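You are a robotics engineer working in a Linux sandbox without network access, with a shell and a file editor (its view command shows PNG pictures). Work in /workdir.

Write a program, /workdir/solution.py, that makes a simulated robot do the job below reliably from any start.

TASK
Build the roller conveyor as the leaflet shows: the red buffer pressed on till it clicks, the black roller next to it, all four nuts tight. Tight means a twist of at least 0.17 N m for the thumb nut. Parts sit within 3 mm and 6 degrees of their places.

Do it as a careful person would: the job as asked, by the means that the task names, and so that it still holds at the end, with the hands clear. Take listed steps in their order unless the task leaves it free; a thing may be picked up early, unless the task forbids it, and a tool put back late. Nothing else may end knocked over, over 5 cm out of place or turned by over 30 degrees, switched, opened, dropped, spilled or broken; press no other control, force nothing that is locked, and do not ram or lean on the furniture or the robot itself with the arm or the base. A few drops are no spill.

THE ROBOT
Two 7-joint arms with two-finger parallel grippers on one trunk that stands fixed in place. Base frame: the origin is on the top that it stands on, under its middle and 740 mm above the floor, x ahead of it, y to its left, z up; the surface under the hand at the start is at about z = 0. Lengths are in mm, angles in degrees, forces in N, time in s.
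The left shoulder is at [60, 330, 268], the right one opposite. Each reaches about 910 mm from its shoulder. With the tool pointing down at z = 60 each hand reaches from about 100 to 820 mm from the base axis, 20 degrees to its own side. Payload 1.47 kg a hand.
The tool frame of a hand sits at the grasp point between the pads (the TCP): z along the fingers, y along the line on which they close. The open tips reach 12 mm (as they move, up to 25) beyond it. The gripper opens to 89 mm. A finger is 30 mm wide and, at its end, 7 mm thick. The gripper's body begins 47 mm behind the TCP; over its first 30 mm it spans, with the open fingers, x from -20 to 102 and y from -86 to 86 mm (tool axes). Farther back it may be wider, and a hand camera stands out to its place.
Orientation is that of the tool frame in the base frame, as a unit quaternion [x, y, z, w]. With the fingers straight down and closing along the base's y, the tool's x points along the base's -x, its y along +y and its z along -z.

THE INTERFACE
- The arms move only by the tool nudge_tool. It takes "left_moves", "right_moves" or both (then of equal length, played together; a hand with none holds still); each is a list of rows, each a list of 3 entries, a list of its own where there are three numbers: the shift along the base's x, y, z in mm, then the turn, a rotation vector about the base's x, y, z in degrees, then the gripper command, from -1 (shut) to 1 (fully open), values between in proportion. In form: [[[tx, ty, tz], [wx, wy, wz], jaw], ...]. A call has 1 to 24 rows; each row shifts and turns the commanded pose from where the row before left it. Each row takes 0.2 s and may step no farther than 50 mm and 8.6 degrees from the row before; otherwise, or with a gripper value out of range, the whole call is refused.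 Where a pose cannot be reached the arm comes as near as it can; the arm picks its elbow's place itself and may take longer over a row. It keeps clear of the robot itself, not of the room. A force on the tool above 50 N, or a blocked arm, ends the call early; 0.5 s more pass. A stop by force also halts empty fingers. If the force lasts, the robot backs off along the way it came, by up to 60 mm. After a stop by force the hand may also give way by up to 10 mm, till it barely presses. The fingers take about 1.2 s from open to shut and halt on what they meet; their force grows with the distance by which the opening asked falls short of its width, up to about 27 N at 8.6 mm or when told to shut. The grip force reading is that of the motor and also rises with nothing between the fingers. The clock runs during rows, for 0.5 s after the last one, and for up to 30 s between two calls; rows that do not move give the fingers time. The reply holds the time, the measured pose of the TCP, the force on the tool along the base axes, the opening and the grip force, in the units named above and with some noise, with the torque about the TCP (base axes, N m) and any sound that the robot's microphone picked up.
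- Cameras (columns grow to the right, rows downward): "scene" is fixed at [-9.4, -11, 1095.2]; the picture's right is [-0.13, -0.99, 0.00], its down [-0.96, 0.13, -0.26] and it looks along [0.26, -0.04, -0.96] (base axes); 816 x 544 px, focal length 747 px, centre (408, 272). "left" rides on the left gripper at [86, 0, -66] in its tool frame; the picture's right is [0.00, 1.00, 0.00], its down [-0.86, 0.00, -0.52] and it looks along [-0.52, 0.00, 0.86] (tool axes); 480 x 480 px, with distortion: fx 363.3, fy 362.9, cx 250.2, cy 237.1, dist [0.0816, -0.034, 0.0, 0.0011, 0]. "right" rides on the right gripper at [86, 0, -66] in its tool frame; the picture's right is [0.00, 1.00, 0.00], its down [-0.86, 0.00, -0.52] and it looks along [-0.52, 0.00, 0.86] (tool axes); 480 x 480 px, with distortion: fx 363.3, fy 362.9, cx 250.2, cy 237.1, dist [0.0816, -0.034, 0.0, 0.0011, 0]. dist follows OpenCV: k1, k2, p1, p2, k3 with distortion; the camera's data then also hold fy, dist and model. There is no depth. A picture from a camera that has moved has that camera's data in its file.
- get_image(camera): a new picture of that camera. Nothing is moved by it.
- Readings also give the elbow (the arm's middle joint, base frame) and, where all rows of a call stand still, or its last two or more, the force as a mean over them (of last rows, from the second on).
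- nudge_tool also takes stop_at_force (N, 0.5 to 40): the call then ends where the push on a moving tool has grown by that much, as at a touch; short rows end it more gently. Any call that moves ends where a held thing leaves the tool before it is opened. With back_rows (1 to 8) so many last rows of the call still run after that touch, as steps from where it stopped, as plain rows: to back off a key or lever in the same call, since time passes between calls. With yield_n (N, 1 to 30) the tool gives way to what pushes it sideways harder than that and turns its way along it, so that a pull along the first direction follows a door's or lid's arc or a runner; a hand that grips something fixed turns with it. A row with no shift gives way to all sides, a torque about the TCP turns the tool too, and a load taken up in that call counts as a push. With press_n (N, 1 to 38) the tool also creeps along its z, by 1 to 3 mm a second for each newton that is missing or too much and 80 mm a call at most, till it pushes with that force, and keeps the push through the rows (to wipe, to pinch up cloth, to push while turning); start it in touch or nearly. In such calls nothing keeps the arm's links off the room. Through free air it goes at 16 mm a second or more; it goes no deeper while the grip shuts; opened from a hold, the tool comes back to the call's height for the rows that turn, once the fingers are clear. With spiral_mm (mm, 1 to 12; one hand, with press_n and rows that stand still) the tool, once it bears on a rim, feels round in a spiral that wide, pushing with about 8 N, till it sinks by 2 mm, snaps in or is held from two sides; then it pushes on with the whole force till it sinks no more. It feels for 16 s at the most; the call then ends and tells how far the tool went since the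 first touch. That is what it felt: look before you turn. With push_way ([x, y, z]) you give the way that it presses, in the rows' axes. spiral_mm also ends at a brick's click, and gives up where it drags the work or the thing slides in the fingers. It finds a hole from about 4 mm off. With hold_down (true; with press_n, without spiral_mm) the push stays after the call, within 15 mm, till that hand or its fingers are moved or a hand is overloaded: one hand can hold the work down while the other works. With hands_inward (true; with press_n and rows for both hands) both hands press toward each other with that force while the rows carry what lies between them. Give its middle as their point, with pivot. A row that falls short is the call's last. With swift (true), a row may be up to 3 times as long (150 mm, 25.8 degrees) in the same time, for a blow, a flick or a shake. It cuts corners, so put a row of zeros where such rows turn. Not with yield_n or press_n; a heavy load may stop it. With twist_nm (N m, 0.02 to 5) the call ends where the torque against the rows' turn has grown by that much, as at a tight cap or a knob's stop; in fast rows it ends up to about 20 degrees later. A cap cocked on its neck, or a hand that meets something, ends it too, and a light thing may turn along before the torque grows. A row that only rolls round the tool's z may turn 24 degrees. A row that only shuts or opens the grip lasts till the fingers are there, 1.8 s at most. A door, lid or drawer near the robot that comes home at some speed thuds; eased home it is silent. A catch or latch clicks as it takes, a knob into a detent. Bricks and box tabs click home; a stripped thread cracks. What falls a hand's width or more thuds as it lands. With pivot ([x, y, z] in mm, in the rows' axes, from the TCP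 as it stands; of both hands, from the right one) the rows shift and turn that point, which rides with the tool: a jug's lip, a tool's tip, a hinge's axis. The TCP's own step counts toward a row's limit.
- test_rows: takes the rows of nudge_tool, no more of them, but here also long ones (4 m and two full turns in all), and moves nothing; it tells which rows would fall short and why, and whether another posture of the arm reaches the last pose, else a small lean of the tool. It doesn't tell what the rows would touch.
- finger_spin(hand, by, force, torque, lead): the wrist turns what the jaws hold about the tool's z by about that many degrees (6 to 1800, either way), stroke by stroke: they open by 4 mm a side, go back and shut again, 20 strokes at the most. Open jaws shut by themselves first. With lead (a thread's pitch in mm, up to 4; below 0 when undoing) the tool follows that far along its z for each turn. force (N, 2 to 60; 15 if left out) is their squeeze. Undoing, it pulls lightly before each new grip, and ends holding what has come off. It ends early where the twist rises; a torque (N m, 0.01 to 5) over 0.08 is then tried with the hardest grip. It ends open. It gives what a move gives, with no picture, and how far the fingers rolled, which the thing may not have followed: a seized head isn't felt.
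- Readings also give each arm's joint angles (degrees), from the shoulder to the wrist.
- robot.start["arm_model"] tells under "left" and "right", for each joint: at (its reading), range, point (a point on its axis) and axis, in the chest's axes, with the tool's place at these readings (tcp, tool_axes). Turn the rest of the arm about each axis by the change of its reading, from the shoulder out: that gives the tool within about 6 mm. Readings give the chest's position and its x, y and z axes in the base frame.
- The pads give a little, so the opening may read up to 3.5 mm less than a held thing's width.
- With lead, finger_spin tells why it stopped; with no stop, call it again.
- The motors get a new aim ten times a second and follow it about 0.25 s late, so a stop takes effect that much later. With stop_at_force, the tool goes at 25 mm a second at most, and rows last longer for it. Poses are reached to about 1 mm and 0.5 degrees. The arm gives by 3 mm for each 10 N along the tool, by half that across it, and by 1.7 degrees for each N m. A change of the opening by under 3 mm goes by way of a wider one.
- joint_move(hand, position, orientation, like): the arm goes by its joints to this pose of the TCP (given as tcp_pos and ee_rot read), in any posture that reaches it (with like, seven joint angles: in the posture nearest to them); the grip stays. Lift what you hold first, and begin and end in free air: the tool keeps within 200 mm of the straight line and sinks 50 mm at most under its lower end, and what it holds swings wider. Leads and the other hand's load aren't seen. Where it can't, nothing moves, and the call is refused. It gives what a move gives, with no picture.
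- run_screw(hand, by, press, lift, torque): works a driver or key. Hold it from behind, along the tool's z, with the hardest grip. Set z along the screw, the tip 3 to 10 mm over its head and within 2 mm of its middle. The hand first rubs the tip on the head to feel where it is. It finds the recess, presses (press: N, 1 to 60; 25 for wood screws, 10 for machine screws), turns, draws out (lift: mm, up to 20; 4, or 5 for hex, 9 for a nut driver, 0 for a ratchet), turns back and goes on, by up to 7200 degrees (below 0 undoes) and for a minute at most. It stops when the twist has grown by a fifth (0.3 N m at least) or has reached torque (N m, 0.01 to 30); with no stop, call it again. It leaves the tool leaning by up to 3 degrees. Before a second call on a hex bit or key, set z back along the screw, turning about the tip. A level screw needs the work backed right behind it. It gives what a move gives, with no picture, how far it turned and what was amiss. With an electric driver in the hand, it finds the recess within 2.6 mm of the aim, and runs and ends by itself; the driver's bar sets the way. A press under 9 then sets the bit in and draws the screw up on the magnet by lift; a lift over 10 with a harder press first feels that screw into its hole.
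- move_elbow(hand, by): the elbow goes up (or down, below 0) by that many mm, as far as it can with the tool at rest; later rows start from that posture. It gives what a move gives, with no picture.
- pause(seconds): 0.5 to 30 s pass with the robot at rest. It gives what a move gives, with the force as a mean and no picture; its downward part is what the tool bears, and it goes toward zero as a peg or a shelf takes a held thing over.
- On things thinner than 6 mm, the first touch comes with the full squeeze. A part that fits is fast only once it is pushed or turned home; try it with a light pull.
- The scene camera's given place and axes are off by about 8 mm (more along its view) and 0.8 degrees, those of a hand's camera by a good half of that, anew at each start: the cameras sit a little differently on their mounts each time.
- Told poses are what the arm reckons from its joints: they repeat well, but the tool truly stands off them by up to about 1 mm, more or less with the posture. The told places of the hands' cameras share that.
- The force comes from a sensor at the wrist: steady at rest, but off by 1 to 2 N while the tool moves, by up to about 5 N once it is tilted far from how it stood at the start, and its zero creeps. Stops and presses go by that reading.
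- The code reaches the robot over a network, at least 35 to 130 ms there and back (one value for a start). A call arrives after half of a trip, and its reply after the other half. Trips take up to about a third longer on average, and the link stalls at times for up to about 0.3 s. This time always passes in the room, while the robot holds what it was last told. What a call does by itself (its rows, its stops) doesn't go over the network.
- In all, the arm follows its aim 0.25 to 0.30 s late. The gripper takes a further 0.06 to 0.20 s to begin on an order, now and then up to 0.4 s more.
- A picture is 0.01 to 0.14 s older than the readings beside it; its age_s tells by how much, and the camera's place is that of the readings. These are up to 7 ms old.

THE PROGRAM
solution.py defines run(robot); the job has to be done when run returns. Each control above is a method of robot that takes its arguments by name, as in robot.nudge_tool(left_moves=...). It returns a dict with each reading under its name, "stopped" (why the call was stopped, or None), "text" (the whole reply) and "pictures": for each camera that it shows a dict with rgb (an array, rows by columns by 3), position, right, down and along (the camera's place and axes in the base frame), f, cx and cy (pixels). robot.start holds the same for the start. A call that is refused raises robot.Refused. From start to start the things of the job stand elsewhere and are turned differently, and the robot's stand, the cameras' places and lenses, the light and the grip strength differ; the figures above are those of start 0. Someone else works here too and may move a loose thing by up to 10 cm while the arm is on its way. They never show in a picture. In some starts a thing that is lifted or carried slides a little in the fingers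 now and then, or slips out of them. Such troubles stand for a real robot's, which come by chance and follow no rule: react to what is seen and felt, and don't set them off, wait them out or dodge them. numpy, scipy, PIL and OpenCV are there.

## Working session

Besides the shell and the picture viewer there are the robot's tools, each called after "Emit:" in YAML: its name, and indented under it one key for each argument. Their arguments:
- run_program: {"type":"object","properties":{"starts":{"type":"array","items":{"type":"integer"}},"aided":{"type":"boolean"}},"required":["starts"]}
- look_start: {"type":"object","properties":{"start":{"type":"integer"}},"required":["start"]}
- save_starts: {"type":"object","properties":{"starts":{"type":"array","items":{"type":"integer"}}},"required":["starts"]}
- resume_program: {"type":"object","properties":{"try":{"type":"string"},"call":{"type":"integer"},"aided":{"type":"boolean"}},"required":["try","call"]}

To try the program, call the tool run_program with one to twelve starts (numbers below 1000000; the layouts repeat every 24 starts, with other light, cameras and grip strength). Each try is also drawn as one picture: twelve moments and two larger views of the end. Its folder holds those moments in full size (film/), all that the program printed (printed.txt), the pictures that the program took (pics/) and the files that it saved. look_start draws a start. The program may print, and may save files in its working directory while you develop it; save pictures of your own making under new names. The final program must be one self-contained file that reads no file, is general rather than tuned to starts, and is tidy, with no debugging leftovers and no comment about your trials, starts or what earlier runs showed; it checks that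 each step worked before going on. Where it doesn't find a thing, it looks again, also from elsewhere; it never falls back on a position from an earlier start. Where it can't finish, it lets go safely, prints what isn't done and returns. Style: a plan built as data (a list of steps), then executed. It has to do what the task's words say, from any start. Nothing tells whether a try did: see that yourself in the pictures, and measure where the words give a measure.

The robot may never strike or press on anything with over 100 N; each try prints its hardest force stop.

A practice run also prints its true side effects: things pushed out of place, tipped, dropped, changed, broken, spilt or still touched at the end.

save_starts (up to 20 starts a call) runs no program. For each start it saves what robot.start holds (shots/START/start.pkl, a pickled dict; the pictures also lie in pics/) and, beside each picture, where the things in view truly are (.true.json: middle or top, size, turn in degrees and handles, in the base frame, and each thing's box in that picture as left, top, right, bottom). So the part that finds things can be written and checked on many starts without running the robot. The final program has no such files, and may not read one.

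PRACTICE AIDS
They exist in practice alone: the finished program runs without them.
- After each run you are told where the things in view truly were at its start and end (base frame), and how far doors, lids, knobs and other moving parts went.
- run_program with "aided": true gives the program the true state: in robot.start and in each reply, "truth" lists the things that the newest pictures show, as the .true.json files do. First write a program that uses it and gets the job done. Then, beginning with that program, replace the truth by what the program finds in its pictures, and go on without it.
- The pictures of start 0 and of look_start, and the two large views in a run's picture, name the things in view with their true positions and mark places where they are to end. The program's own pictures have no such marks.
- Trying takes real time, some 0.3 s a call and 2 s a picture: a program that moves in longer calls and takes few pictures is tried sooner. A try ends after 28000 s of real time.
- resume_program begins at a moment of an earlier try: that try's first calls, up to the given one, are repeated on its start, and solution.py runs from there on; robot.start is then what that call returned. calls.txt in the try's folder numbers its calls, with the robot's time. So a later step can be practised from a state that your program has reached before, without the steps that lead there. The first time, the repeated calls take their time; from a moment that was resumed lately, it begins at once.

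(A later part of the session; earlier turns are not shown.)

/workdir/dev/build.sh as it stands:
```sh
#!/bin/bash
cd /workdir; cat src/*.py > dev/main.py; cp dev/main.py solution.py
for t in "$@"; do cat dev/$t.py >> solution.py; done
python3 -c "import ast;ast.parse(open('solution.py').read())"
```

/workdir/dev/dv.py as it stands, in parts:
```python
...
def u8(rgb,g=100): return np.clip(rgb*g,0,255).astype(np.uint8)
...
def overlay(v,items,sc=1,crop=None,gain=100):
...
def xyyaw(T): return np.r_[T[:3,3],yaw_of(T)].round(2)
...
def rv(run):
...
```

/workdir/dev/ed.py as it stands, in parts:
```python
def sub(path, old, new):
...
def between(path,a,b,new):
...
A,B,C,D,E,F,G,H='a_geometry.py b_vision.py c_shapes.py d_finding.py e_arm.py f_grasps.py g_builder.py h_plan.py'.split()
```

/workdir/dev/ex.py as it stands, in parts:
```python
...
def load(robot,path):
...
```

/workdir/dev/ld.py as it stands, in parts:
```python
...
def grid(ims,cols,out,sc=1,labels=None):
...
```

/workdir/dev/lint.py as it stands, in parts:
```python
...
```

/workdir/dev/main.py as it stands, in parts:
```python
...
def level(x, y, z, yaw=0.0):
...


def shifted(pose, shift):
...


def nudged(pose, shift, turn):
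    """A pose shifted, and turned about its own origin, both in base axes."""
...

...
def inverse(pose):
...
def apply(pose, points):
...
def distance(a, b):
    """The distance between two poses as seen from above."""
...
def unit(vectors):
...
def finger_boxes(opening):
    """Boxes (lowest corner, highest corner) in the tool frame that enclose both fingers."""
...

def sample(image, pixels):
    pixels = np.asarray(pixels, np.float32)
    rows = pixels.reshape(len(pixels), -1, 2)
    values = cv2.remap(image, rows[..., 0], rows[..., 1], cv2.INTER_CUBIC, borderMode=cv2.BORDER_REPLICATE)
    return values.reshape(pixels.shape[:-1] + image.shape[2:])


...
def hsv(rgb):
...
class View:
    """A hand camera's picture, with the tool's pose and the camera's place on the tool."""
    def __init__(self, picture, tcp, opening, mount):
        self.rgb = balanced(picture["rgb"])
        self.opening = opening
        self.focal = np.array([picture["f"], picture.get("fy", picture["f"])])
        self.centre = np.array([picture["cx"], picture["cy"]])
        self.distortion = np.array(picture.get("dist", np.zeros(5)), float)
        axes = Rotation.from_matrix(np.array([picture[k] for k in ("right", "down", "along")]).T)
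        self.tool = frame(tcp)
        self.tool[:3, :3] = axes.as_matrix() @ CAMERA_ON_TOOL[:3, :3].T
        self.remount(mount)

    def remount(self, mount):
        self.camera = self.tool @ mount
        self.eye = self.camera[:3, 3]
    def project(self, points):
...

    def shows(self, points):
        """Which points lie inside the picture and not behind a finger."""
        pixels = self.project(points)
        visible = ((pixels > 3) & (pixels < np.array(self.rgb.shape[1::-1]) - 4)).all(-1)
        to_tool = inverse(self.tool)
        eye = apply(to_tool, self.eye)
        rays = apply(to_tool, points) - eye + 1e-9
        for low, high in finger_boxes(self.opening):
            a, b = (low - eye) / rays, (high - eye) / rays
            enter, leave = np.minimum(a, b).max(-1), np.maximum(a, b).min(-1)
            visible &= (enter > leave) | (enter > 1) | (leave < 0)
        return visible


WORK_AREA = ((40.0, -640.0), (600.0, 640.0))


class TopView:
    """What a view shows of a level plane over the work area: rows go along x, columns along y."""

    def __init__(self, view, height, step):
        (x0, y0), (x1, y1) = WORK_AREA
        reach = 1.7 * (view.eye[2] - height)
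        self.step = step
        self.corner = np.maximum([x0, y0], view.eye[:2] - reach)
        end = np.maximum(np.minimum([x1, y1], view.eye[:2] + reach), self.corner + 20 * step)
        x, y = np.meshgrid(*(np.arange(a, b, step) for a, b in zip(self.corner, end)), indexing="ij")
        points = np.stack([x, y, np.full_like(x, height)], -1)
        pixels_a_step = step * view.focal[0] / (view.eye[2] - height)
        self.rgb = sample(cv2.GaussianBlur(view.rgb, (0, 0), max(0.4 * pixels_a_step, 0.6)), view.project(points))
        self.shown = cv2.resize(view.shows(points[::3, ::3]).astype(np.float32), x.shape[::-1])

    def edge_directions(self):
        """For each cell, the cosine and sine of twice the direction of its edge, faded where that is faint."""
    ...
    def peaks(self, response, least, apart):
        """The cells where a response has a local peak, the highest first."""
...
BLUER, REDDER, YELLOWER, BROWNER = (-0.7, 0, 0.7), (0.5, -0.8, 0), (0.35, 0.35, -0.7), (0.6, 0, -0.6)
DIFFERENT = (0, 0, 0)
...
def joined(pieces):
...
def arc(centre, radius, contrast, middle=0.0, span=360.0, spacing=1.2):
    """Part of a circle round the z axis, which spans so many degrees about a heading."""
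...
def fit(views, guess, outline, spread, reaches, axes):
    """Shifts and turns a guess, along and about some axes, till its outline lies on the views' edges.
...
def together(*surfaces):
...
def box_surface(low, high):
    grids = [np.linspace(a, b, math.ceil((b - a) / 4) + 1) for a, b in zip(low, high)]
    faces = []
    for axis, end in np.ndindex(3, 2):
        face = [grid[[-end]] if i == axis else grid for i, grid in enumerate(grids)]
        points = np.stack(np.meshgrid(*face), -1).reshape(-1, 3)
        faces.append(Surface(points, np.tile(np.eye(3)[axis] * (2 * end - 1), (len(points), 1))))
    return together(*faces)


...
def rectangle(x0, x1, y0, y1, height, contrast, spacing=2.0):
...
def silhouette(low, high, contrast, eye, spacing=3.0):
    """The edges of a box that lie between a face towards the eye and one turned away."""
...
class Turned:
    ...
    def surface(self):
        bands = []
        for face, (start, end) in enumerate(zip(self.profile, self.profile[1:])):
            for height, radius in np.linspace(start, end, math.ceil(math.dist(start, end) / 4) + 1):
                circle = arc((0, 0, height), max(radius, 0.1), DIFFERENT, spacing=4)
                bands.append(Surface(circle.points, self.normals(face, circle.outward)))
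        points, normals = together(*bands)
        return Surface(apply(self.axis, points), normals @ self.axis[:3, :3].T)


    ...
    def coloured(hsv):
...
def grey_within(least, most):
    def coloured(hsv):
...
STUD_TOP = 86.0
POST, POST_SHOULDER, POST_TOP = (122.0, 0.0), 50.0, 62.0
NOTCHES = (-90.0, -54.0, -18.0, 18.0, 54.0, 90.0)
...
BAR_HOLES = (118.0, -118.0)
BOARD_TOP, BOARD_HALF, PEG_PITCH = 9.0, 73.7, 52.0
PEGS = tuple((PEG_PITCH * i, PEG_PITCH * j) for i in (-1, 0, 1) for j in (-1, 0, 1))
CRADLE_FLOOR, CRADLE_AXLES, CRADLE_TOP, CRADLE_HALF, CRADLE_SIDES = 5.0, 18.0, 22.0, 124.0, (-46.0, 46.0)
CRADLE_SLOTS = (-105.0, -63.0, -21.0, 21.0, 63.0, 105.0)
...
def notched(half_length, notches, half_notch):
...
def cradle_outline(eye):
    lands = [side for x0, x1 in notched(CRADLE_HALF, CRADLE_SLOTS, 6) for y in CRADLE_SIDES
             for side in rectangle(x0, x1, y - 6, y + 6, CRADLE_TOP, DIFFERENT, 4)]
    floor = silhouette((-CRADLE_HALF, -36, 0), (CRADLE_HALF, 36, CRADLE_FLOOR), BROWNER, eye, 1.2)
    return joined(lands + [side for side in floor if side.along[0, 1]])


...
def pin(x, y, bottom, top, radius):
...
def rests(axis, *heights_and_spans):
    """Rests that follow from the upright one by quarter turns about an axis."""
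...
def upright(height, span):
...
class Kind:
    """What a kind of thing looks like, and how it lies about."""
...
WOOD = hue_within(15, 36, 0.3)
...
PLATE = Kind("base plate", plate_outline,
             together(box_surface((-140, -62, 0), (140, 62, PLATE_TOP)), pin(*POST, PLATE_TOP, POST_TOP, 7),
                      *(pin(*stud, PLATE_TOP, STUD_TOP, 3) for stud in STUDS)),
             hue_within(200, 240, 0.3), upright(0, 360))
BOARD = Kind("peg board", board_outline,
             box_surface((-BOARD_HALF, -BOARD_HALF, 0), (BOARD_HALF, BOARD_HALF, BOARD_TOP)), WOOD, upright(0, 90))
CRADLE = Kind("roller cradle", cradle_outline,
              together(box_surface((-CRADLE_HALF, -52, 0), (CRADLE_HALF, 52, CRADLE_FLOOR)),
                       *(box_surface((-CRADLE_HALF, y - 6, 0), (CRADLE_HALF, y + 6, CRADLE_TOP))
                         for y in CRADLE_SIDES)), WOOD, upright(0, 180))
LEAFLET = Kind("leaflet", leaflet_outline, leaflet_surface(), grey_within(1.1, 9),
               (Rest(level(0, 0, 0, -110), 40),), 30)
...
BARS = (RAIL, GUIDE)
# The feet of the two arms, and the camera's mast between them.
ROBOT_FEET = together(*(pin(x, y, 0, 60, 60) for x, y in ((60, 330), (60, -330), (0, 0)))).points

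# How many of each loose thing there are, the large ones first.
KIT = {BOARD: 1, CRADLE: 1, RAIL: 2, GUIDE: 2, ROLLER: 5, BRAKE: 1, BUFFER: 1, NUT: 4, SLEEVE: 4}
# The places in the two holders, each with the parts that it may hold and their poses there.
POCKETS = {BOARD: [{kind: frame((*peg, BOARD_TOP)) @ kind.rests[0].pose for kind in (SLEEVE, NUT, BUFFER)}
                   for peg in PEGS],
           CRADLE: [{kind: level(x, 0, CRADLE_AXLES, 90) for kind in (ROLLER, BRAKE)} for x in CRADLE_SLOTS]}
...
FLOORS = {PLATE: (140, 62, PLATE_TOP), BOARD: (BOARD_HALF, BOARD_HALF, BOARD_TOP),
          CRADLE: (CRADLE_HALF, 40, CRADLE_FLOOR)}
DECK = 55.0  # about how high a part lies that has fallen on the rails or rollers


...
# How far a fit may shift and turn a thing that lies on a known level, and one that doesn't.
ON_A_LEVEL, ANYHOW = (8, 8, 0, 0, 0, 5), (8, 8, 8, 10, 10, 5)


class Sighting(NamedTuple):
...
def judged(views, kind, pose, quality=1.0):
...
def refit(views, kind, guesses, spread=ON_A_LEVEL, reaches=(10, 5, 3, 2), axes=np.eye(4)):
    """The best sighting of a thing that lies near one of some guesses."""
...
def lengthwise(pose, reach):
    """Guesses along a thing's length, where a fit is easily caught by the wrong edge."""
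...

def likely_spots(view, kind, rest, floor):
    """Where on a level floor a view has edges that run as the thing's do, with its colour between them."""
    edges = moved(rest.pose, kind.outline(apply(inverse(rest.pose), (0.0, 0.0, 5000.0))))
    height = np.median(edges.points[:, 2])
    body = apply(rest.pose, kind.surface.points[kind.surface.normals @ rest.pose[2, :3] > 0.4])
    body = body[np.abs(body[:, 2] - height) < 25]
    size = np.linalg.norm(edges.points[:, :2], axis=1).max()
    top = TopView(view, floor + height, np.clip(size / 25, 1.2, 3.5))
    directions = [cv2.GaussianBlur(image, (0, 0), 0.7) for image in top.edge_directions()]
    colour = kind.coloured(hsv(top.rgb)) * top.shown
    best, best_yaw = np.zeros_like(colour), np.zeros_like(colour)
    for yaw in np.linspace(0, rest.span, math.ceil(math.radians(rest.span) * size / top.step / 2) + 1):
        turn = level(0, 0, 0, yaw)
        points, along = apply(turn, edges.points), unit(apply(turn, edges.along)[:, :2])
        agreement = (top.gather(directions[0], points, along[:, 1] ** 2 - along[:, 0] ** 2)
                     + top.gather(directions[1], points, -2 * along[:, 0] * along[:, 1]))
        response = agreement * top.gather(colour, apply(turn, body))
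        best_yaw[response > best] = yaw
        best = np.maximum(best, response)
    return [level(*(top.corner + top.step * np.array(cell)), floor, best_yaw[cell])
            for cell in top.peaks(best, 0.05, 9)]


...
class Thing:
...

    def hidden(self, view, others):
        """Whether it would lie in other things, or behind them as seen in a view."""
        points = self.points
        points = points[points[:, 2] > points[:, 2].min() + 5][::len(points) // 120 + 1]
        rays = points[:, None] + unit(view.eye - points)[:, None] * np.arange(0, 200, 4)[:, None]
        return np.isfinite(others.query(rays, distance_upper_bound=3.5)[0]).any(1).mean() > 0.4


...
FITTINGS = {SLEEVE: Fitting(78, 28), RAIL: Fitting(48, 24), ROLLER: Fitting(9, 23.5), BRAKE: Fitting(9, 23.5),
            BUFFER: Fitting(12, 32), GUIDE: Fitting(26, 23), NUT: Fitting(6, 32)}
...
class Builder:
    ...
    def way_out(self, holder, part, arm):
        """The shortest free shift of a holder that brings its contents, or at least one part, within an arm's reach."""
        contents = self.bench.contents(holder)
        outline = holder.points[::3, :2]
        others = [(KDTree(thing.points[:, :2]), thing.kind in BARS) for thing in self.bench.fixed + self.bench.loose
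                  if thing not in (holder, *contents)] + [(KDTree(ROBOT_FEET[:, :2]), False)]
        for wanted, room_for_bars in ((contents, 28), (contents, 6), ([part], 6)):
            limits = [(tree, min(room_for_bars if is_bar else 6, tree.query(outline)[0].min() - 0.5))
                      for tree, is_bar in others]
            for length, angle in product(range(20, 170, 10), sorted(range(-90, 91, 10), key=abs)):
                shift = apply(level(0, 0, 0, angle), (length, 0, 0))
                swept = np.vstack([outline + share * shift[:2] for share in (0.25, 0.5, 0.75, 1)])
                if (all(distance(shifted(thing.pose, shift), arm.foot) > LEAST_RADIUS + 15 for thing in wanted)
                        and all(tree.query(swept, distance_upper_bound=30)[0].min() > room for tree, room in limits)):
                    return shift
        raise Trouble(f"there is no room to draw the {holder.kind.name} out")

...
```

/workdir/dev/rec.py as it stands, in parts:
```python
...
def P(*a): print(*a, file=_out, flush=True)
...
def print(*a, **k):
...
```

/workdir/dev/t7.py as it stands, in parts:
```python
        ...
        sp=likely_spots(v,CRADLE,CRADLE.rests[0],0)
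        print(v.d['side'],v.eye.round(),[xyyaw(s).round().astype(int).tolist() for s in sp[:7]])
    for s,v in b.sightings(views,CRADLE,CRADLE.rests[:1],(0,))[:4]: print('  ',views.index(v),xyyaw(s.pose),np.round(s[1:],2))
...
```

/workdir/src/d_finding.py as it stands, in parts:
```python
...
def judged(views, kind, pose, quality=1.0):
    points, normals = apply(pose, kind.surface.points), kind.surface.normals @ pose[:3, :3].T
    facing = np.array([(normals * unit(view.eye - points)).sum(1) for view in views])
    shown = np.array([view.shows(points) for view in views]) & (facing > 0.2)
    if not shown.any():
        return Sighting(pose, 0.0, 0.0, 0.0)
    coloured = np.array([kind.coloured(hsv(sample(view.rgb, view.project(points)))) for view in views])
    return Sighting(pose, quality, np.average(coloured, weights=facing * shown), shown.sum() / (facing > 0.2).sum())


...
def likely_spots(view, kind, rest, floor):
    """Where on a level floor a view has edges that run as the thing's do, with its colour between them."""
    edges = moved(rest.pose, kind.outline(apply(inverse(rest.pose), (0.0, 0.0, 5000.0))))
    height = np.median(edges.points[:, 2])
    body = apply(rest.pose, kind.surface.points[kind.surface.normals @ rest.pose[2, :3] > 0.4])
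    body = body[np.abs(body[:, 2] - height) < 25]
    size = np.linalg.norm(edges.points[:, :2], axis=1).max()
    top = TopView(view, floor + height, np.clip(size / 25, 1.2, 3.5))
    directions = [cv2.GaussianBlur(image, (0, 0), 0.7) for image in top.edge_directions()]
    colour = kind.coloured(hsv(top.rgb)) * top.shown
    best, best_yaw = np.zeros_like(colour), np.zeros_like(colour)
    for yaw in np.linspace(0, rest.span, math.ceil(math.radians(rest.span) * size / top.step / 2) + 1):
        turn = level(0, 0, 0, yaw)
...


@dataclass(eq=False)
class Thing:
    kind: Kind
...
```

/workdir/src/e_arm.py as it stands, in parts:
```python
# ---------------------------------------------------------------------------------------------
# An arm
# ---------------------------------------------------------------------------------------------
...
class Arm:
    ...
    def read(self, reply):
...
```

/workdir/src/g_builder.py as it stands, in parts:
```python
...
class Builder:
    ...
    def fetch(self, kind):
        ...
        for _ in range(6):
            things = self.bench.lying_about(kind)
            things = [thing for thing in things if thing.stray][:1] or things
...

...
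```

View /workdir/view/a.png

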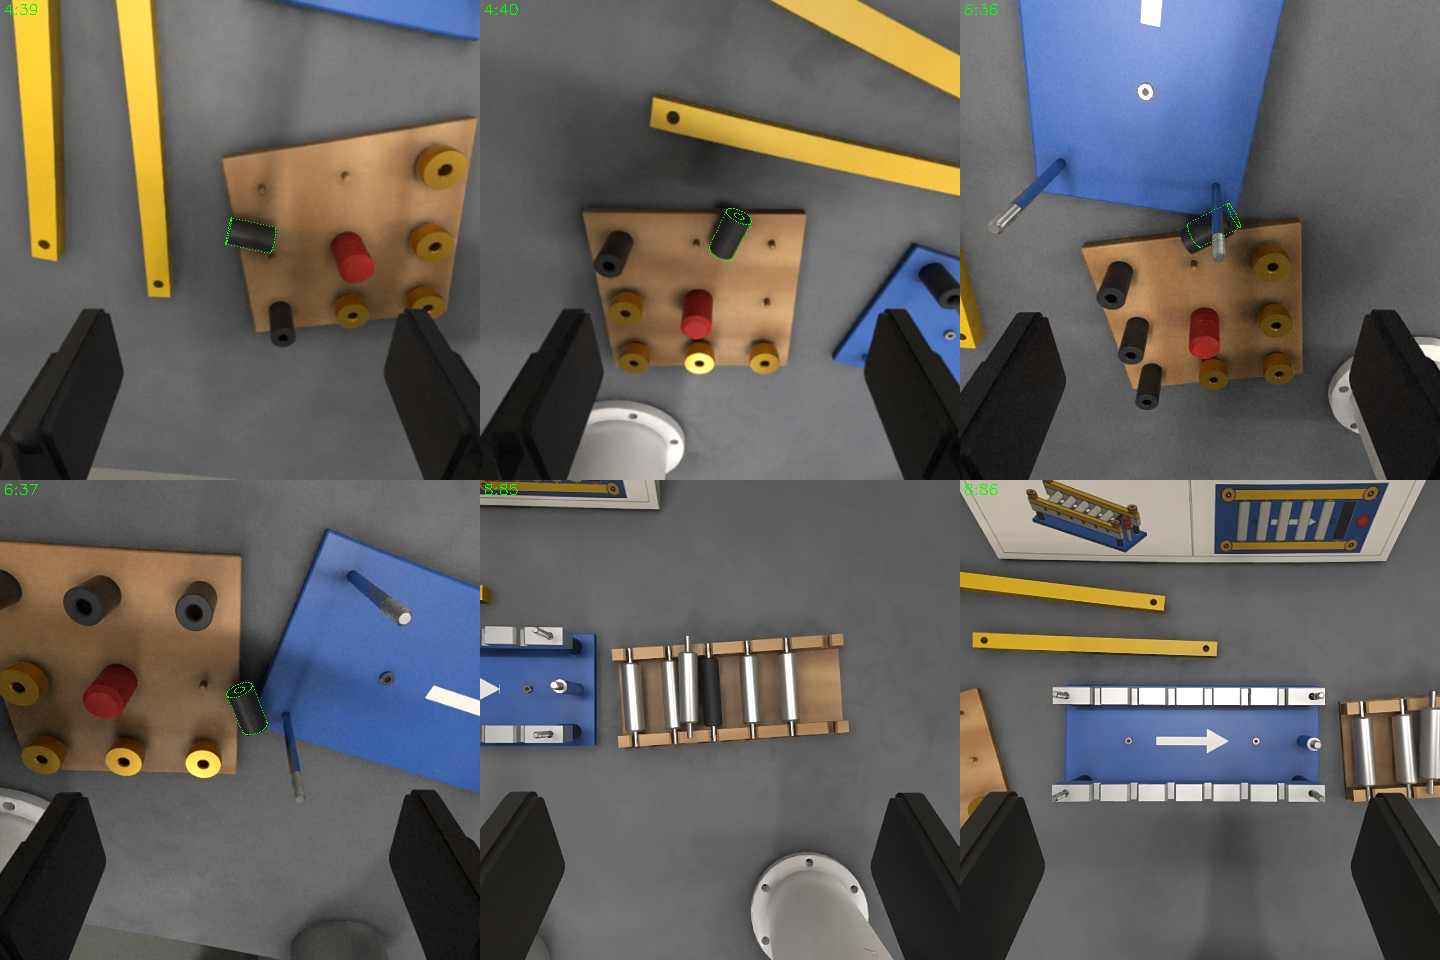

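```bash
cd /workdir/dev; sed -i "s/v.d\['side'\],//" t7.py; python3 t7.py
```

```text
[ 272. -245.  411.] [[299, -230, 0, 94], [302, -280, 0, 94], [296, -202, 0, 94], [306, -297, 0, 94], [306, -311, 0, 94], [296, -174, 0, 94], [292, -150, 0, 94]]
[327.  27. 411.] []
[281. 240. 416.] [[324, 322, 0, 18], [236, 371, 0, 106], [271, 382, 0, 106], [260, 270, 0, 103], [330, 301, 0, 174], [296, 312, 0, 100], [208, 340, 0, 12]]
   0 [ 305.4  -310.1     0.     94.15] [0.33 0.51 1.  ]
   0 [ 295.66 -176.51    0.     94.16] [0.31 0.52 1.  ]
   2 [271.34 381.89   0.   106.17] [0.24 0.55 0.99]
   2 [234.78 371.24   0.   106.31] [0.23 0.55 0.97]
  true [array([0.51, 0.66, 1.  ]), array([0.85, 0.71, 0.42]), array([0., 0., 0.])]
[ 273. -243.  411.] [[299, -230, 0, 94], [302, -280, 0, 94], [296, -202, 0, 94], [306, -297, 0, 94], [306, -318, 0, 94], [296, -174, 0, 94], [292, -150, 0, 94]]
[327.  26. 412.] []
[281. 241. 416.] [[271, 380, 0, 106], [236, 373, 0, 106], [292, 313, 0, 97], [260, 271, 0, 103], [330, 306, 0, 174], [324, 324, 0, 18], [208, 341, 0, 12]]
   0 [ 295.61 -176.32    0.     94.2 ] [0.33 0.52 1.  ]
   2 [235.02 371.47   0.   106.24] [0.24 0.56 0.97]
   2 [271.68 382.12   0.   106.16] [0.21 0.59 0.99]
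   0 [ 300.01 -236.36    0.     94.18] [0.18 0.66 1.  ]
  true [array([0.51, 0.66, 1.  ]), array([0.86, 0.72, 0.4 ]), array([0., 0., 0.])]
[ 272. -244.  411.] [[299, -230, 0, 94], [299, -241, 0, 94], [302, -280, 0, 94], [296, -202, 0, 94], [302, -297, 0, 94], [306, -318, 0, 94], [296, -174, 0, 94]]
[328.  27. 411.] []
[281. 240. 416.] [[271, 380, 0, 106], [236, 373, 0, 106], [288, 313, 0, 97], [260, 271, 0, 103], [324, 324, 0, 18], [330, 306, 0, 171], [212, 341, 0, 9]]
   0 [ 299.98 -241.89    0.     94.21] [0.5  0.66 1.  ]
   2 [234.9  371.33   0.   106.27] [0.24 0.56 0.97]
   2 [261.59 275.82   0.   105.48] [0.23 0.5  1.  ]
   2 [271.53 381.96   0.   106.09] [0.19 0.59 0.99]
  true [array([0.51, 0.66, 1.  ]), array([0.84, 0.72, 0.4 ]), array([0., 0., 0.])]
```

```bash
cd /workdir/dev; cat > t7.py <<'E'
from dv import *
V=rv('019_start8')
v=V[13]
T=refit([v],CRADLE,[level(300.4,-242,0,94.2)]).pose
a=overlay(v,[(T,CRADLE.outline)],4,(110,130,400,290))
b=overlay(v,[],4,(110,130,400,290))
grid([a,b],1,'a')
E
python3 t7.py
```

```text
(no output)
```

View /workdir/view/a.png

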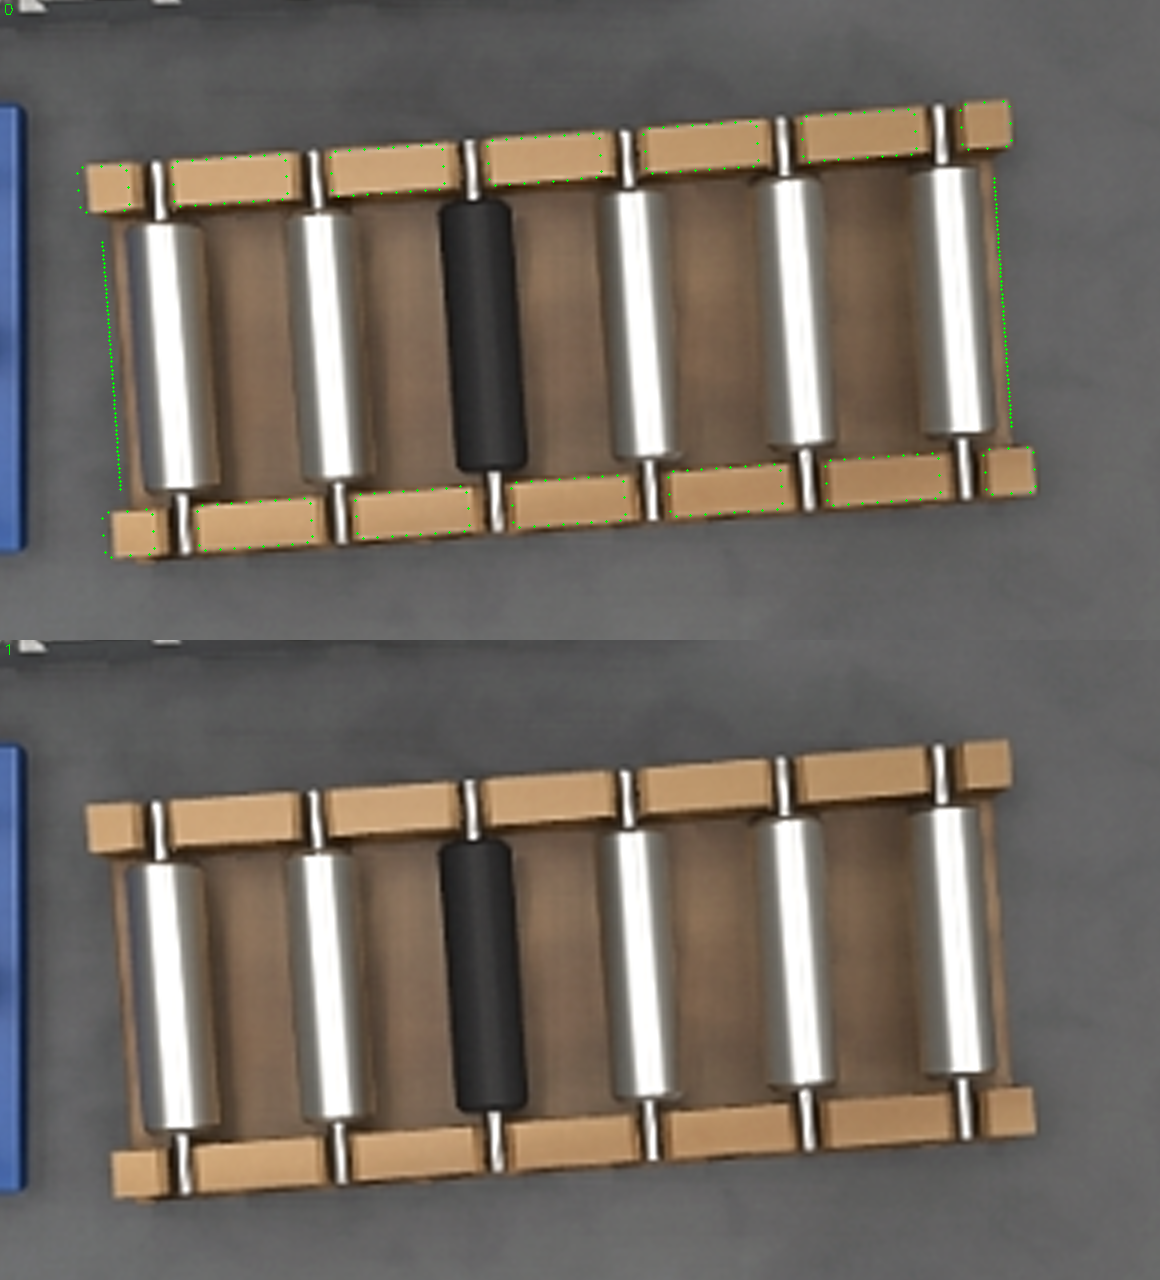

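```bash
cd /workdir/dev; cat > t7.py <<'E'
from dv import *
import main,glob
K={k.name:k for k in (*KIT,PLATE,LEAFLET)}
data=[]
for run in sorted(glob.glob('/workdir/runs/01[89]_*')):
    V=rv(run.split('/')[-1]);d=pickle.load(open(run+'/state4.pkl','rb'))
    c=[p for k,p,s in d['loose'] if k=='roller cradle'][0]
    vs=[v for v in V if abs(v.d['call']-d['n'])<25 and v.eye[2]>380 and v.eye[1]<-200][:1]
    data.append((vs,c))
def outline(h,g):
    def f(eye):
        lands=[side for x0,x1 in notched(h,CRADLE_SLOTS,g) for y in CRADLE_SIDES for side in rectangle(x0,x1,y-6,y+6,CRADLE_TOP,DIFFERENT,4)]
        floor=silhouette((-h,-36,0),(h,36,CRADLE_FLOOR),BROWNER,eye,1.2)
        return joined(lands+[s for s in floor if s.along[0,1]])
    return f
for h,g in ((124,6),(123.5,6),(123,6),(122.5,6),(123,5.5),(123,5),(123,4.5),(123,6.5)):
    print(h,g,np.round([max(fit(vs,q,outline(h,g),ON_A_LEVEL,(10,5,3,2),np.eye(4))[1] for q in lengthwise(c,3)) for vs,c in data if vs],2))
# pegs
V=rv('019_start4');d=pickle.load(open('/workdir/runs/019_start4/surveyed2.pkl','rb'))
b=[p for k,p,s in d['loose'] if k=='peg board'][0]
ims=[]
for i in (39,40):
    v=V[i];im=cv2.resize(u8(v.rgb),None,fx=3,fy=3,interpolation=cv2.INTER_CUBIC)
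    b2=refit([v],BOARD,[b]).pose
    for peg in PEGS:
        for z in (9,14,19,24):
            p=(v.project(apply(b2,[(*peg,z)]))[0]+.5)*3-.5;cv2.circle(im,tuple(p.round().astype(int)),1,(0,255,0),-1)
    ims.append(im[440:900,650:1150] if i==39 else im[620:1080,520:1020])
grid(ims,2,'a')
E
python3 t7.py
```

```text
124 6 [0.5  0.66 0.67 0.8  0.52 0.69 0.79 0.86 0.5  0.68 0.78 0.33]
123.5 6 [0.79 0.85 0.78 0.85 0.8  0.76 0.86 0.86 0.8  0.8  0.81 0.33]
123 6 [0.78 0.84 0.81 0.85 0.78 0.77 0.86 0.85 0.8  0.79 0.81 0.33]
122.5 6 [0.77 0.85 0.8  0.85 0.79 0.77 0.86 0.84 0.8  0.79 0.81 0.33]
123 5.5 [0.92 0.97 0.92 0.95 0.93 0.89 0.91 0.96 0.91 0.85 0.91 0.33]
123 5 [0.98 0.97 0.92 0.97 0.93 0.95 0.91 0.97 0.97 0.94 0.96 0.33]
123 4.5 [0.96 0.95 0.92 0.93 0.93 0.95 0.91 0.97 0.96 0.94 0.93 0.3 ]
123 6.5 [0.66 0.68 0.71 0.7  0.71 0.74 0.76 0.68 0.7  0.75 0.69 0.33]
```

View /workdir/view/a.png

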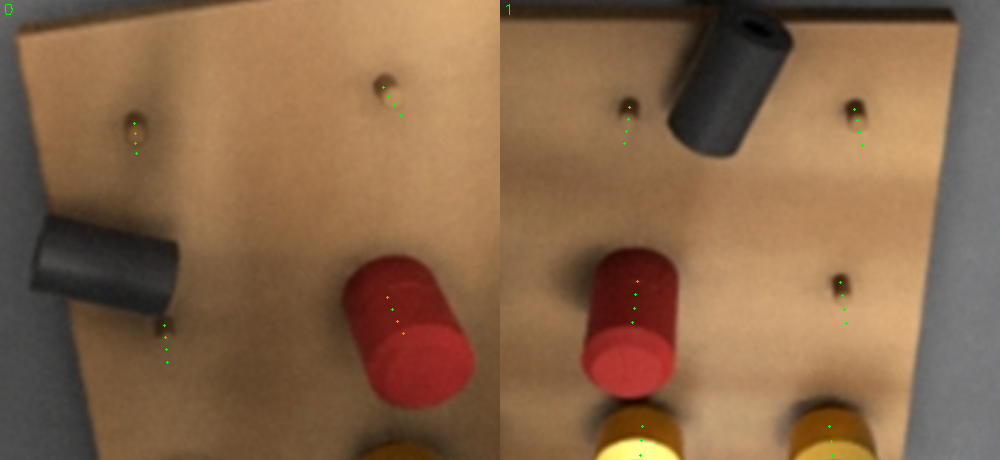

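```bash
cd /workdir; cp -r src src_019; cat dev/ed.py
cd dev; cat > e8.py <<'E'
from ed import *
# ---- vision
sub(B,'''        self.remount(mount)

    def remount''','''        self.remount(mount)
        self.discount(())

    def remount''')
between(B,'    def shows(self, points):','WORK_AREA','''    def frames(self, points):
        """Which points lie inside the picture and not behind a finger."""
        pixels = self.project(points)
        visible = ((pixels > 3) & (pixels < np.array(self.rgb.shape[1::-1]) - 4)).all(-1)
        to_tool = inverse(self.tool)
        eye = apply(to_tool, self.eye)
        rays = apply(to_tool, points) - eye + 1e-9
        for low, high in finger_boxes(self.opening):
            a, b = (low - eye) / rays, (high - eye) / rays
            enter, leave = np.minimum(a, b).max(-1), np.maximum(a, b).min(-1)
            visible &= (enter > leave) | (enter > 1) | (leave < 0)
        return visible

    def cells(self, points):
        pixels = np.clip(self.project(points).round().astype(int), 0, np.array(self.rgb.shape[1::-1]) - 1)
        return pixels[..., 1], pixels[..., 0]

    def shows(self, points):
        """Which points are in view, and not behind a known thing either."""
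        return self.frames(points) & (np.linalg.norm(points - self.eye, axis=-1) < self.ranges[self.cells(points)] + 6)

    def discount(self, things):
        """Notes how far off known things are at each pixel. Pixels that show them in their own colour aren't novel."""
        far = np.full(self.rgb.shape[:2], 1e4, np.float32)
        self.ranges, self.novel = far, np.ones_like(far)
        for thing in things:
            points = thing.points[self.frames(thing.points)]
            if len(points):
                ranges, image = np.linalg.norm(points - self.eye, axis=1), far.copy()
                np.minimum.at(image, self.cells(points), ranges)
                size = int(SURFACE_STEP * self.focal[0] / np.percentile(ranges, 10) + 1) | 1
                image = cv2.erode(image, np.ones((size, size)))
                self.ranges = np.minimum(self.ranges, image)
                self.novel[(image < far) & thing.kind.coloured(self.hsv)] = 0


''')
sub(B,'''        self.opening = opening
''','''        self.hsv = hsv(self.rgb)
        self.opening = opening
''')
sub(B,'''def sample(image, pixels):''','''SURFACE_STEP = 4.0  # how far apart the points are that stand for a thing's surface


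def sample(image, pixels):''')
sub(B,'''        self.rgb = sample(cv2.GaussianBlur(view.rgb, (0, 0), max(0.4 * pixels_a_step, 0.6)), view.project(points))
        self.shown = cv2.resize(view.shows(points[::3, ::3]).astype(np.float32), x.shape[::-1])
''','''        blur, pixels = max(0.4 * step * view.focal[0] / (view.eye[2] - height), 0.6), view.project(points)
        self.rgb, self.novel = (sample(cv2.GaussianBlur(image, (0, 0), blur), pixels) for image in (view.rgb, view.novel))
        self.shown = cv2.resize(view.frames(points[::3, ::3]).astype(np.float32), x.shape[::-1])
''')
sub(B,'''        pixels_a_step = step * view.focal[0] / (view.eye[2] - height)
''','')
# ---- shapes
sub(C,'(b - a) / 4)','(b - a) / SURFACE_STEP)')
sub(C,'''            for height, radius in np.linspace(start, end, math.ceil(math.dist(start, end) / 4) + 1):
                circle = arc((0, 0, height), max(radius, 0.1), DIFFERENT, spacing=4)''','''            for height, radius in np.linspace(start, end, math.ceil(math.dist(start, end) / SURFACE_STEP) + 1):
                circle = arc((0, 0, height), max(radius, 0.1), DIFFERENT, spacing=SURFACE_STEP)''')
sub(C,'POST, POST_SHOULDER, POST_TOP = (122.0, 0.0), 50.0, 62.0','POST, POST_TOP = (122.0, 0.0), 62.0')
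sub(C,'BOARD_TOP, BOARD_HALF, PEG_PITCH = 9.0, 73.7, 52.0','BOARD_TOP, BOARD_HALF, PEG_PITCH, PEG_TOP = 9.0, 73.7, 52.0, 16.0')
sub(C,'22.0, 124.0, (-46.0','22.0, 123.0, (-46.0')
sub(C,'CRADLE_SLOTS, 6) for y','CRADLE_SLOTS, 5) for y')
sub(C,'''             box_surface((-BOARD_HALF, -BOARD_HALF, 0), (BOARD_HALF, BOARD_HALF, BOARD_TOP)), WOOD, upright(0, 90))''',
'''             together(box_surface((-BOARD_HALF, -BOARD_HALF, 0), (BOARD_HALF, BOARD_HALF, BOARD_TOP)),
                      *(pin(*peg, BOARD_TOP, PEG_TOP, 2.5) for peg in PEGS)), WOOD, upright(0, 90))''')
sub(C,'WOOD, upright(0, 180))','WOOD, upright(0, 180), 15)')
between(C,'# The feet of the two arms','# How many of each','''# The feet of the two arms, and the camera's mast between them.
FEET = Kind("robot's feet", None, together(*(pin(x, y, 0, 80, 60) for x, y in ((60, 330), (60, -330), (0, 0)))),
            grey_within(0, 9), ())

''')
sub(C,'''DECK = 55.0  # about how high a part lies that has fallen on the rails or rollers
''','''# About how high a part lies that has fallen on other loose parts, and one that has fallen on the conveyor.
HEAP, DECK = 20.0, 52.0
''')
# ---- finding
sub(D,'''    coloured = np.array([kind.coloured(hsv(sample(view.rgb, view.project(points)))) for view in views])
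''','''    coloured = np.array([kind.coloured(view.hsv[cells]) * view.novel[cells]
                         for view in views for cells in [view.cells(points)]])
''')
sub(D,'''    colour = kind.coloured(hsv(top.rgb)) * top.shown''','''    colour = kind.coloured(hsv(top.rgb)) * top.novel * top.shown''')
between(D,'@dataclass(eq=False)\nclass Thing','# ---------------------------------------------------------------------------------------------\n# An arm' if 0 else None,'') if 0 else None
s=open(D).read() if isinstance(D,str) and D.startswith('/') else None
E
python3 -c "
import ed;print(ed.D)"; tail -5 ../src/d_finding.py; head -3 ../src/e_arm.py
```

```text
def sub(path, old, new):
    path='/workdir/src/'+path
    s=open(path).read(); assert s.count(old)==1,(path,old[:60],s.count(old)); open(path,'w').write(s.replace(old,new))
def between(path,a,b,new):
    path='/workdir/src/'+path
    s=open(path).read(); i=s.index(a); j=s.index(b,i) if b else len(s); open(path,'w').write(s[:i]+new+s[j:])
A,B,C,D,E,F,G,H='a_geometry.py b_vision.py c_shapes.py d_finding.py e_arm.py f_grasps.py g_builder.py h_plan.py'.split()
d_finding.py
            if likeness > 0.2 and not all(thing.hidden(view, others) for view in views):
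                self.loose.append(thing)
                return


# ---------------------------------------------------------------------------------------------
# An arm
# ---------------------------------------------------------------------------------------------
```

```bash
cd /workdir/dev; sed -i '/^between(D,.@dataclass/,$d' e8.py; cat >> e8.py <<'E'
between(B,'class TopView:','        x, y = np.meshgrid','''class TopView:
    """What a view shows of a level plane over an area: rows go along x, columns along y."""

    def __init__(self, view, height, step, area):
        reach = 1.7 * (view.eye[2] - height)
        self.step = step
        self.corner = np.maximum(area[0], view.eye[:2] - reach)
        end = np.maximum(np.minimum(area[1], view.eye[:2] + reach), self.corner + 20 * step)
''')
sub(B,'''WORK_AREA = ((40.0, -640.0), (600.0, 640.0))


''','')
sub(D,'''ON_A_LEVEL, ANYHOW = (8, 8, 0, 0, 0, 5), (8, 8, 8, 10, 10, 5)
''','''ON_A_LEVEL, ANYHOW = (8, 8, 0, 0, 0, 5), (8, 8, 8, 10, 10, 5)
WORK_AREA = ((40.0, -640.0), (600.0, 640.0))
''')
sub(D,'def likely_spots(view, kind, rest, floor):','def likely_spots(view, kind, rest, floor, area):')
sub(D,'np.clip(size / 25, 1.2, 3.5))','np.clip(size / 25, 1.2, 3.5), np.add(area, [[-size], [size]]))')
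sub(D,'''    return [level(*(top.corner + top.step * np.array(cell)), floor, best_yaw[cell])
            for cell in top.peaks(best, 0.05, 9)]
''','''    spots = ((top.corner + top.step * np.array(cell), best_yaw[cell]) for cell in top.peaks(best, 0.03, 9))
    return [level(*place, floor, yaw) @ rest.pose for place, yaw in spots
            if (area[0] <= place).all() and (place <= area[1]).all()]


def towards_eye(view, pose, rise):
    ray = view.eye - pose[:3, 3]
    return shifted(pose, ray * rise / ray[2])


def propped(views, view, kind, spot):
    """Of the heights and slopes at which a spot looks much the same in one view, the one that suits all views best."""
    poses = (nudged(towards_eye(view, spot, height - spot[2, 3]), (0, 0, 0), slope * unit(np.cross(UP, spot[:3, 0])))
             for height, slope in product(range(8, 95, 4), (0, -8, 8, -16, 16, -28, 28)))
    return max((judged(views, kind, pose) for pose in poses if Thing(kind, pose).points[:, 2].min() > -3),
               key=lambda sighting: sighting.score).pose
''')
between(D,'    def hidden(self, view, others):',None,'''    def covers(self, other):
        """Whether some of it lies above another thing, so that that one can't be lifted."""
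        underside, points = self.points[self.kind.surface.normals @ self.pose[2, :3] < -0.5], other.points
        gaps, nearest = KDTree(points[:, :2]).query(underside[:, :2], distance_upper_bound=2.5)
        over = np.isfinite(gaps)
        return bool((underside[over, 2] > points[nearest[over], 2] + 4).any())


class Bench:
    """What is known of the table: the fixed things, among them the parts already built in, and the loose ones."""

    def __init__(self):
        self.fixed, self.loose = [Thing(FEET, np.eye(4))], []
        self.lost = []  # parts that have fallen, or weren't where they seemed to be

    def others(self, *without):
        return [thing for thing in self.fixed + self.loose if thing not in without]

    def all_of(self, kind):
        return [thing for thing in self.others() if thing.kind is kind]

    def missing(self, kind):
        return KIT.get(kind, 1) - len(self.all_of(kind))

    def obstacles(self, *without):
        return np.vstack([thing.points for thing in self.others(*without)])

    def floor_under(self, pose):
        """The plate or the holder that lies under a pose, if any."""
        for kind, (half_length, half_width, _) in FLOORS.items():
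            for thing in self.all_of(kind):
                x, y, _ = apply(inverse(thing.pose), pose[:3, 3])
                if abs(x) < half_length and abs(y) < half_width:
                    return thing
        return None

    def contents(self, holder):
        return [thing for thing in self.loose if thing is not holder and self.floor_under(thing.pose) is holder]

    def discounted(self, views, *without):
        for view in views:
            view.discount(self.others(*without))
        return views

    def spots(self, view, kind, rest, height, area=WORK_AREA):
        """The likely spots for a thing, the best first. At height 0 it lies on whatever floor there is."""
        for spot in likely_spots(view, kind, rest, height, area):
            floor = self.floor_under(spot)
            if floor and not height:
                yield towards_eye(view, spot, FLOORS[floor.kind][2])
            elif height < DECK or floor and floor.kind is PLATE:
                yield spot

    def sightings(self, views, kind, rests, heights, least):
        """What each view by itself shows of a kind of thing, the best first, for as long as some are missing."""
        found = [(refit([view], kind, lengthwise(spot, kind.slack)), view)
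                 for view, rest, height in product(self.discounted(views), rests, heights)
                 for spot in islice(self.spots(view, kind, rest, height), 5)]
        for sighting, view in sorted(found, key=lambda pair: -pair[0].score):
            if sighting.score < least or not self.missing(kind):
                return
            if judged(self.discounted([view]), kind, sighting.pose, sighting.quality).score > least:
                yield sighting.pose

    def seek(self, views, kind):
        """Notes as many upright things of a kind as are missing, and what lies in their pockets."""
        if self.missing(kind):
            for pose in self.sightings(views, kind, kind.rests[:1], (0,), 0.15):
                (self.loose if kind in KIT else self.fixed).append(Thing(kind, pose))
        if kind in POCKETS and not self.missing(kind):
            holder, views = self.all_of(kind)[0], self.discounted(views)
            for pocket in POCKETS[kind]:
                self.look_into(views, {part: holder.pose @ pose for part, pose in pocket.items()})

    def look_into(self, views, pocket):
        """Notes which part lies in a pocket, by its colour."""
        seen = [(judged([view], kind, pose), kind) for view in views for kind, pose in pocket.items()]
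        sighting, kind = max(seen, key=lambda pair: pair[0].score)
        settled = any(math.dist(thing.pose[:3, 3], sighting.pose[:3, 3]) < 9
                      for thing in self.loose + self.lost if thing.kind in pocket)
        if sighting.score > 0.45 and self.missing(kind) and not settled:
            self.loose.append(Thing(kind, sighting.pose))

    def traces(self, views, kind):
        """Places to look at more closely for as long as parts of a kind are missing, the likeliest first."""
        wanted, tried = self.missing(kind), []
        for pose in self.sightings(views, kind, kind.rests, (0, HEAP, DECK), 0.08) if wanted else ():
            if len(tried) <= wanted + 1 and all(distance(pose, other) > 25 for other in tried):
                tried.append(pose)
                yield pose

    def identify(self, views, kind, trace):
        """Notes a stray part if close views show it near a trace, however it lies."""
        options, area = [], trace[:2, 3] + [[-45], [45]]
        for view, rest, height in product(self.discounted(views), kind.rests, (0, HEAP, DECK)):
            for spot, turn in product(islice(self.spots(view, kind, rest, height, area), 1),
                                      range(0, int(rest.span) or 1, 180)):
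                spot = nudged(spot, (0, 0, 0), (0, 0, turn))
                tries = [(spot, ANYHOW), (propped(views, view, kind, spot), ANYHOW), (spot, ON_A_LEVEL)]
                for guess, spread in tries[:2] if height else tries:
                    sighting = refit(views, kind, lengthwise(guess, kind.slack), spread)
                    oddness = (spread is ANYHOW) + (rest is not kind.rests[0])
                    options.append((sighting.likeness * sighting.shown ** 0.5 * 0.85 ** oddness, sighting.pose))
        score, pose = max(options, key=lambda option: option[0], default=(0, trace))
        if score > 0.25:
            self.loose.append(Thing(kind, pose, stray=True))


''')
sub(D,'slope * unit(np.cross(UP, spot[:3, 0])))','slope * across)')
sub(D,'''    poses = (nudged(towards_eye''','''    across = max(spot[:3, :2].T[::-1], key=lambda axis: round(-abs(axis[2]), 2))
    poses = (nudged(towards_eye''')
E
python3 e8.py; cd ..; sed -i 's/self.bench.lying_about(kind)/[thing for thing in self.bench.loose if thing.kind is kind]/' src/g_builder.py; dev/build.sh rec; python3 dev/lint.py
```

```text
undefined {'ROBOT_FEET'} unused {'_', '__init__', 'run', 'covers'} long [254] 1706
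```

```bash
cd /workdir/dev; cat > e8.py <<'E'
from ed import *
sub(D,'def propped(views, view, kind, spot):','def propped(views, view, kind, rest, spot):')
sub(D,'propped(views, view, kind, spot), ANYHOW','propped(views, view, kind, rest, spot), ANYHOW')
sub(D,'''max(spot[:3, :2].T[::-1], key=lambda axis: round(-abs(axis[2]), 2))''','(spot @ inverse(rest.pose))[:3, 1]')
sub(B,'''        self.rgb, self.novel = (sample(cv2.GaussianBlur(image, (0, 0), blur), pixels) for image in (view.rgb, view.novel))
''','''        self.rgb = sample(cv2.GaussianBlur(view.rgb, (0, 0), blur), pixels)
        self.novel = sample(cv2.GaussianBlur(view.novel, (0, 0), blur), pixels)
''')
sub(G,''' + [(KDTree(ROBOT_FEET[:, :2]), False)]''','')
E
python3 e8.py; cd ..; dev/build.sh rec; cd dev; cat > rs.py <<'E'
# replays the recorded surveys offline: rs.py run [n ...]
import os;os.environ['OMP_NUM_THREADS']=os.environ['OPENBLAS_NUM_THREADS']='1'
from dv import *
import main,sys,glob,time,re
cv2.setNumThreads(1)
K={k.name:k for k in (*KIT,PLATE,LEAFLET,FEET)}
def f(T): return ' '.join(str(int(round(x))) for x in xyyaw(T))
def tilt(T): return round(math.degrees(math.acos(min(1,abs(T[2,:3]).max()))))
def one(a):
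    run,n=a;out=[]
    V=rv(run);d=pickle.load(open(f'/workdir/runs/{run}/recover{n}.pkl','rb'))
    try:e=pickle.load(open(f'/workdir/runs/{run}/surveyed{n}.pkl','rb'))
    except FileNotFoundError:return ''
    V=[v for v in V if d['n']<v.d['call']<=e['n']]
    b=Bench();b.fixed+=[Thing(K[k],p,s) for k,p,s in d['fixed'] if k!=FEET.name];b.lost=[Thing(K[k],p,s) for k,p,s in e['lost']]
    W=[v for v in V if v.eye[2]>380][:3];N=[v for v in V if v.tool[2,2]<-0.99]
    t=time.process_time()
    for kind in (LEAFLET,*POCKETS,*BARS):
        if kind not in BARS or all(x.kind is not kind for x in b.lost):b.seek(W,kind)
    out.append(f'{run[1:]}/{n} old: '+'; '.join(k[:7]+' '+f(p) for k,p,s in e['loose'] if s))
    for k,p,s in e['loose']:
        if K[k] in POCKETS and (not b.all_of(K[k]) or distance(b.all_of(K[k])[0].pose,p)>3): out.append(f'   {k} differs {f(p)} now {[f(x.pose) for x in b.all_of(K[k])]}')
    for kind in FITTINGS:
        for tr in b.traces(W,kind):
            sc=max(main.refit([w],kind,[tr],ON_A_LEVEL,(2,)).score for w in b.discounted(W))
            vs=[v for v in N if np.linalg.norm(v.project(tr[:3,3])-(245,215))<150 and distance(v.tool,tr)<75][:3]
            m=len(b.loose);t1=time.process_time()
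            if vs:b.identify(vs,kind,tr)
            r=[f(x.pose)+f' q{x.quarters} t{tilt(x.pose)} {np.round(main.refit(vs,kind,[x.pose],ON_A_LEVEL,(2,))[1:],2)}' for x in b.loose[m:]]
            out.append(f'   {kind.name[:7]} {f(tr)} ({sc:.2f}) {len(vs)}v -> {r} {time.process_time()-t1:.0f}s')
    return '\n'.join(out)+f' [{time.process_time()-t:.0f}s]'
if __name__=='__main__':
    jobs=[]
    for a in sys.argv[1:]:
        if '/' in a: r,n=a.split('/');jobs+=[(r,int(x)) for x in n.split(',')]
        else: jobs+=[(p.split('/')[-2],int(re.findall(r'(\d+)\.pkl',p)[0])) for p in sorted(glob.glob(f'/workdir/runs/{a}/recover*.pkl'))]
    import multiprocessing as mp
    with mp.Pool(os.cpu_count()) as P:
        for r in P.imap(one,jobs):
            if r:print(r,flush=True)
E
nproc; time python3 rs.py 019_start1/1,3,4,5,6 019_start2/2,5,7,8 019_start4/2 019_start6/1,2 019_start8/1,3,6 019_start11/1,5,6,9
```

```text
2
19_start1/1 old: leg sle 323 220 15 0
   leg sle 322 219 15 0 (0.93) 2v -> ['323 220 15 0 q0 t0 [0.85 0.95 1.  ]'] 6s
   leg sle 349 287 24 0 (0.49) 1v -> ['350 288 24 0 q0 t0 [0.84 0.54 1.  ]'] 2s
   leg sle 327 334 24 0 (0.46) 0v -> [] 0s
   leg sle 323 183 67 0 (0.07) 2v -> [] 6s
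   leg sle 444 175 9 -178 (0.26) 0v -> [] 0s [68s]
19_start1/3 old: leg sle 264 3 23 0
   leg sle 264 2 23 0 (0.35) 2v -> ['264 3 23 0 q0 t0 [0.9  0.54 1.  ]'] 7s [54s]
19_start1/4 old: side ra 462 -76 11 91; side ra 398 -137 11 83
   side ra 462 -75 11 91 (0.98) 3v -> ['462 -75 11 91 q0 t0 [0.93 0.91 0.94]'] 54s
   side ra 398 -137 11 83 (0.94) 2v -> ['398 -137 11 83 q0 t0 [0.95 0.87 1.  ]'] 28s [151s]
19_start1/5 old: side ra 275 31 16 90
   side ra 276 32 16 90 (0.93) 2v -> ['275 31 16 90 q1 t0 [0.98 0.81 0.97]'] 37s [106s]
19_start1/6 old: steel r 303 100 63 174
   steel r 304 26 62 2 (0.30) 1v -> ['303 24 57 0 q0 t5 [0.7 0.6 1. ]'] 3s [42s]
19_start2/2 old: leg sle 289 214 9 37
   leg sle 289 215 9 37 (0.92) 2v -> ['289 214 9 37 q1 t0 [0.87 1.   1.  ]'] 6s [50s]
19_start2/5 old: side ra 306 4 16 -74
   side ra 306 4 16 -74 (0.88) 2v -> ['306 4 16 -74 q1 t0 [0.98 0.88 0.81]'] 34s [99s]
19_start2/7 old: steel r 348 -6 64 89
   steel r 492 291 30 90 (0.28) 0v -> [] 0s
   steel r 303 175 62 180 (0.23) 0v -> [] 0s
   steel r 392 96 30 90 (0.22) 0v -> [] 0s [44s]
19_start2/8 old: steel r 259 -46 66 93
   steel r 492 291 30 90 (0.26) 0v -> [] 0s
   steel r 478 33 30 91 (0.26) 0v -> [] 0s
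   steel r 303 176 62 180 (0.19) 0v -> [] 0s [48s]
19_start4/2 old: leg sle 335 312 18 -4
   leg sle 335 313 18 176 (0.69) 2v -> ['336 312 18 176 q1 t0 [0.7  0.87 1.  ]'] 5s [54s]
19_start6/1 old: leg sle 252 189 9 38
   leg sle 258 192 29 38 (0.71) 2v -> [] 7s
   leg sle 421 -25 29 -174 (0.28) 0v -> [] 0s
   leg sle 448 279 9 -176 (0.25) 0v -> [] 0s [61s]
19_start6/2 old: leg sle 252 189 9 38
   leg sle 257 192 29 37 (0.70) 2v -> ['259 192 20 5 q0 t25 [0.44 0.86 0.88]'] 6s [52s]
19_start8/1 old: leg sle 324 308 18 126; black r 299 -223 18 4
   roller cradle differs 303 -275 0 94 now ['300 -243 0 94']
   leg sle 324 309 18 126 (0.67) 2v -> ['324 308 18 126 q1 t0 [0.9  0.74 0.98]'] 5s [54s]
Still running in the background as job /tmp/bash_jobs.1000/e11002c73439 (pid 5925).
```

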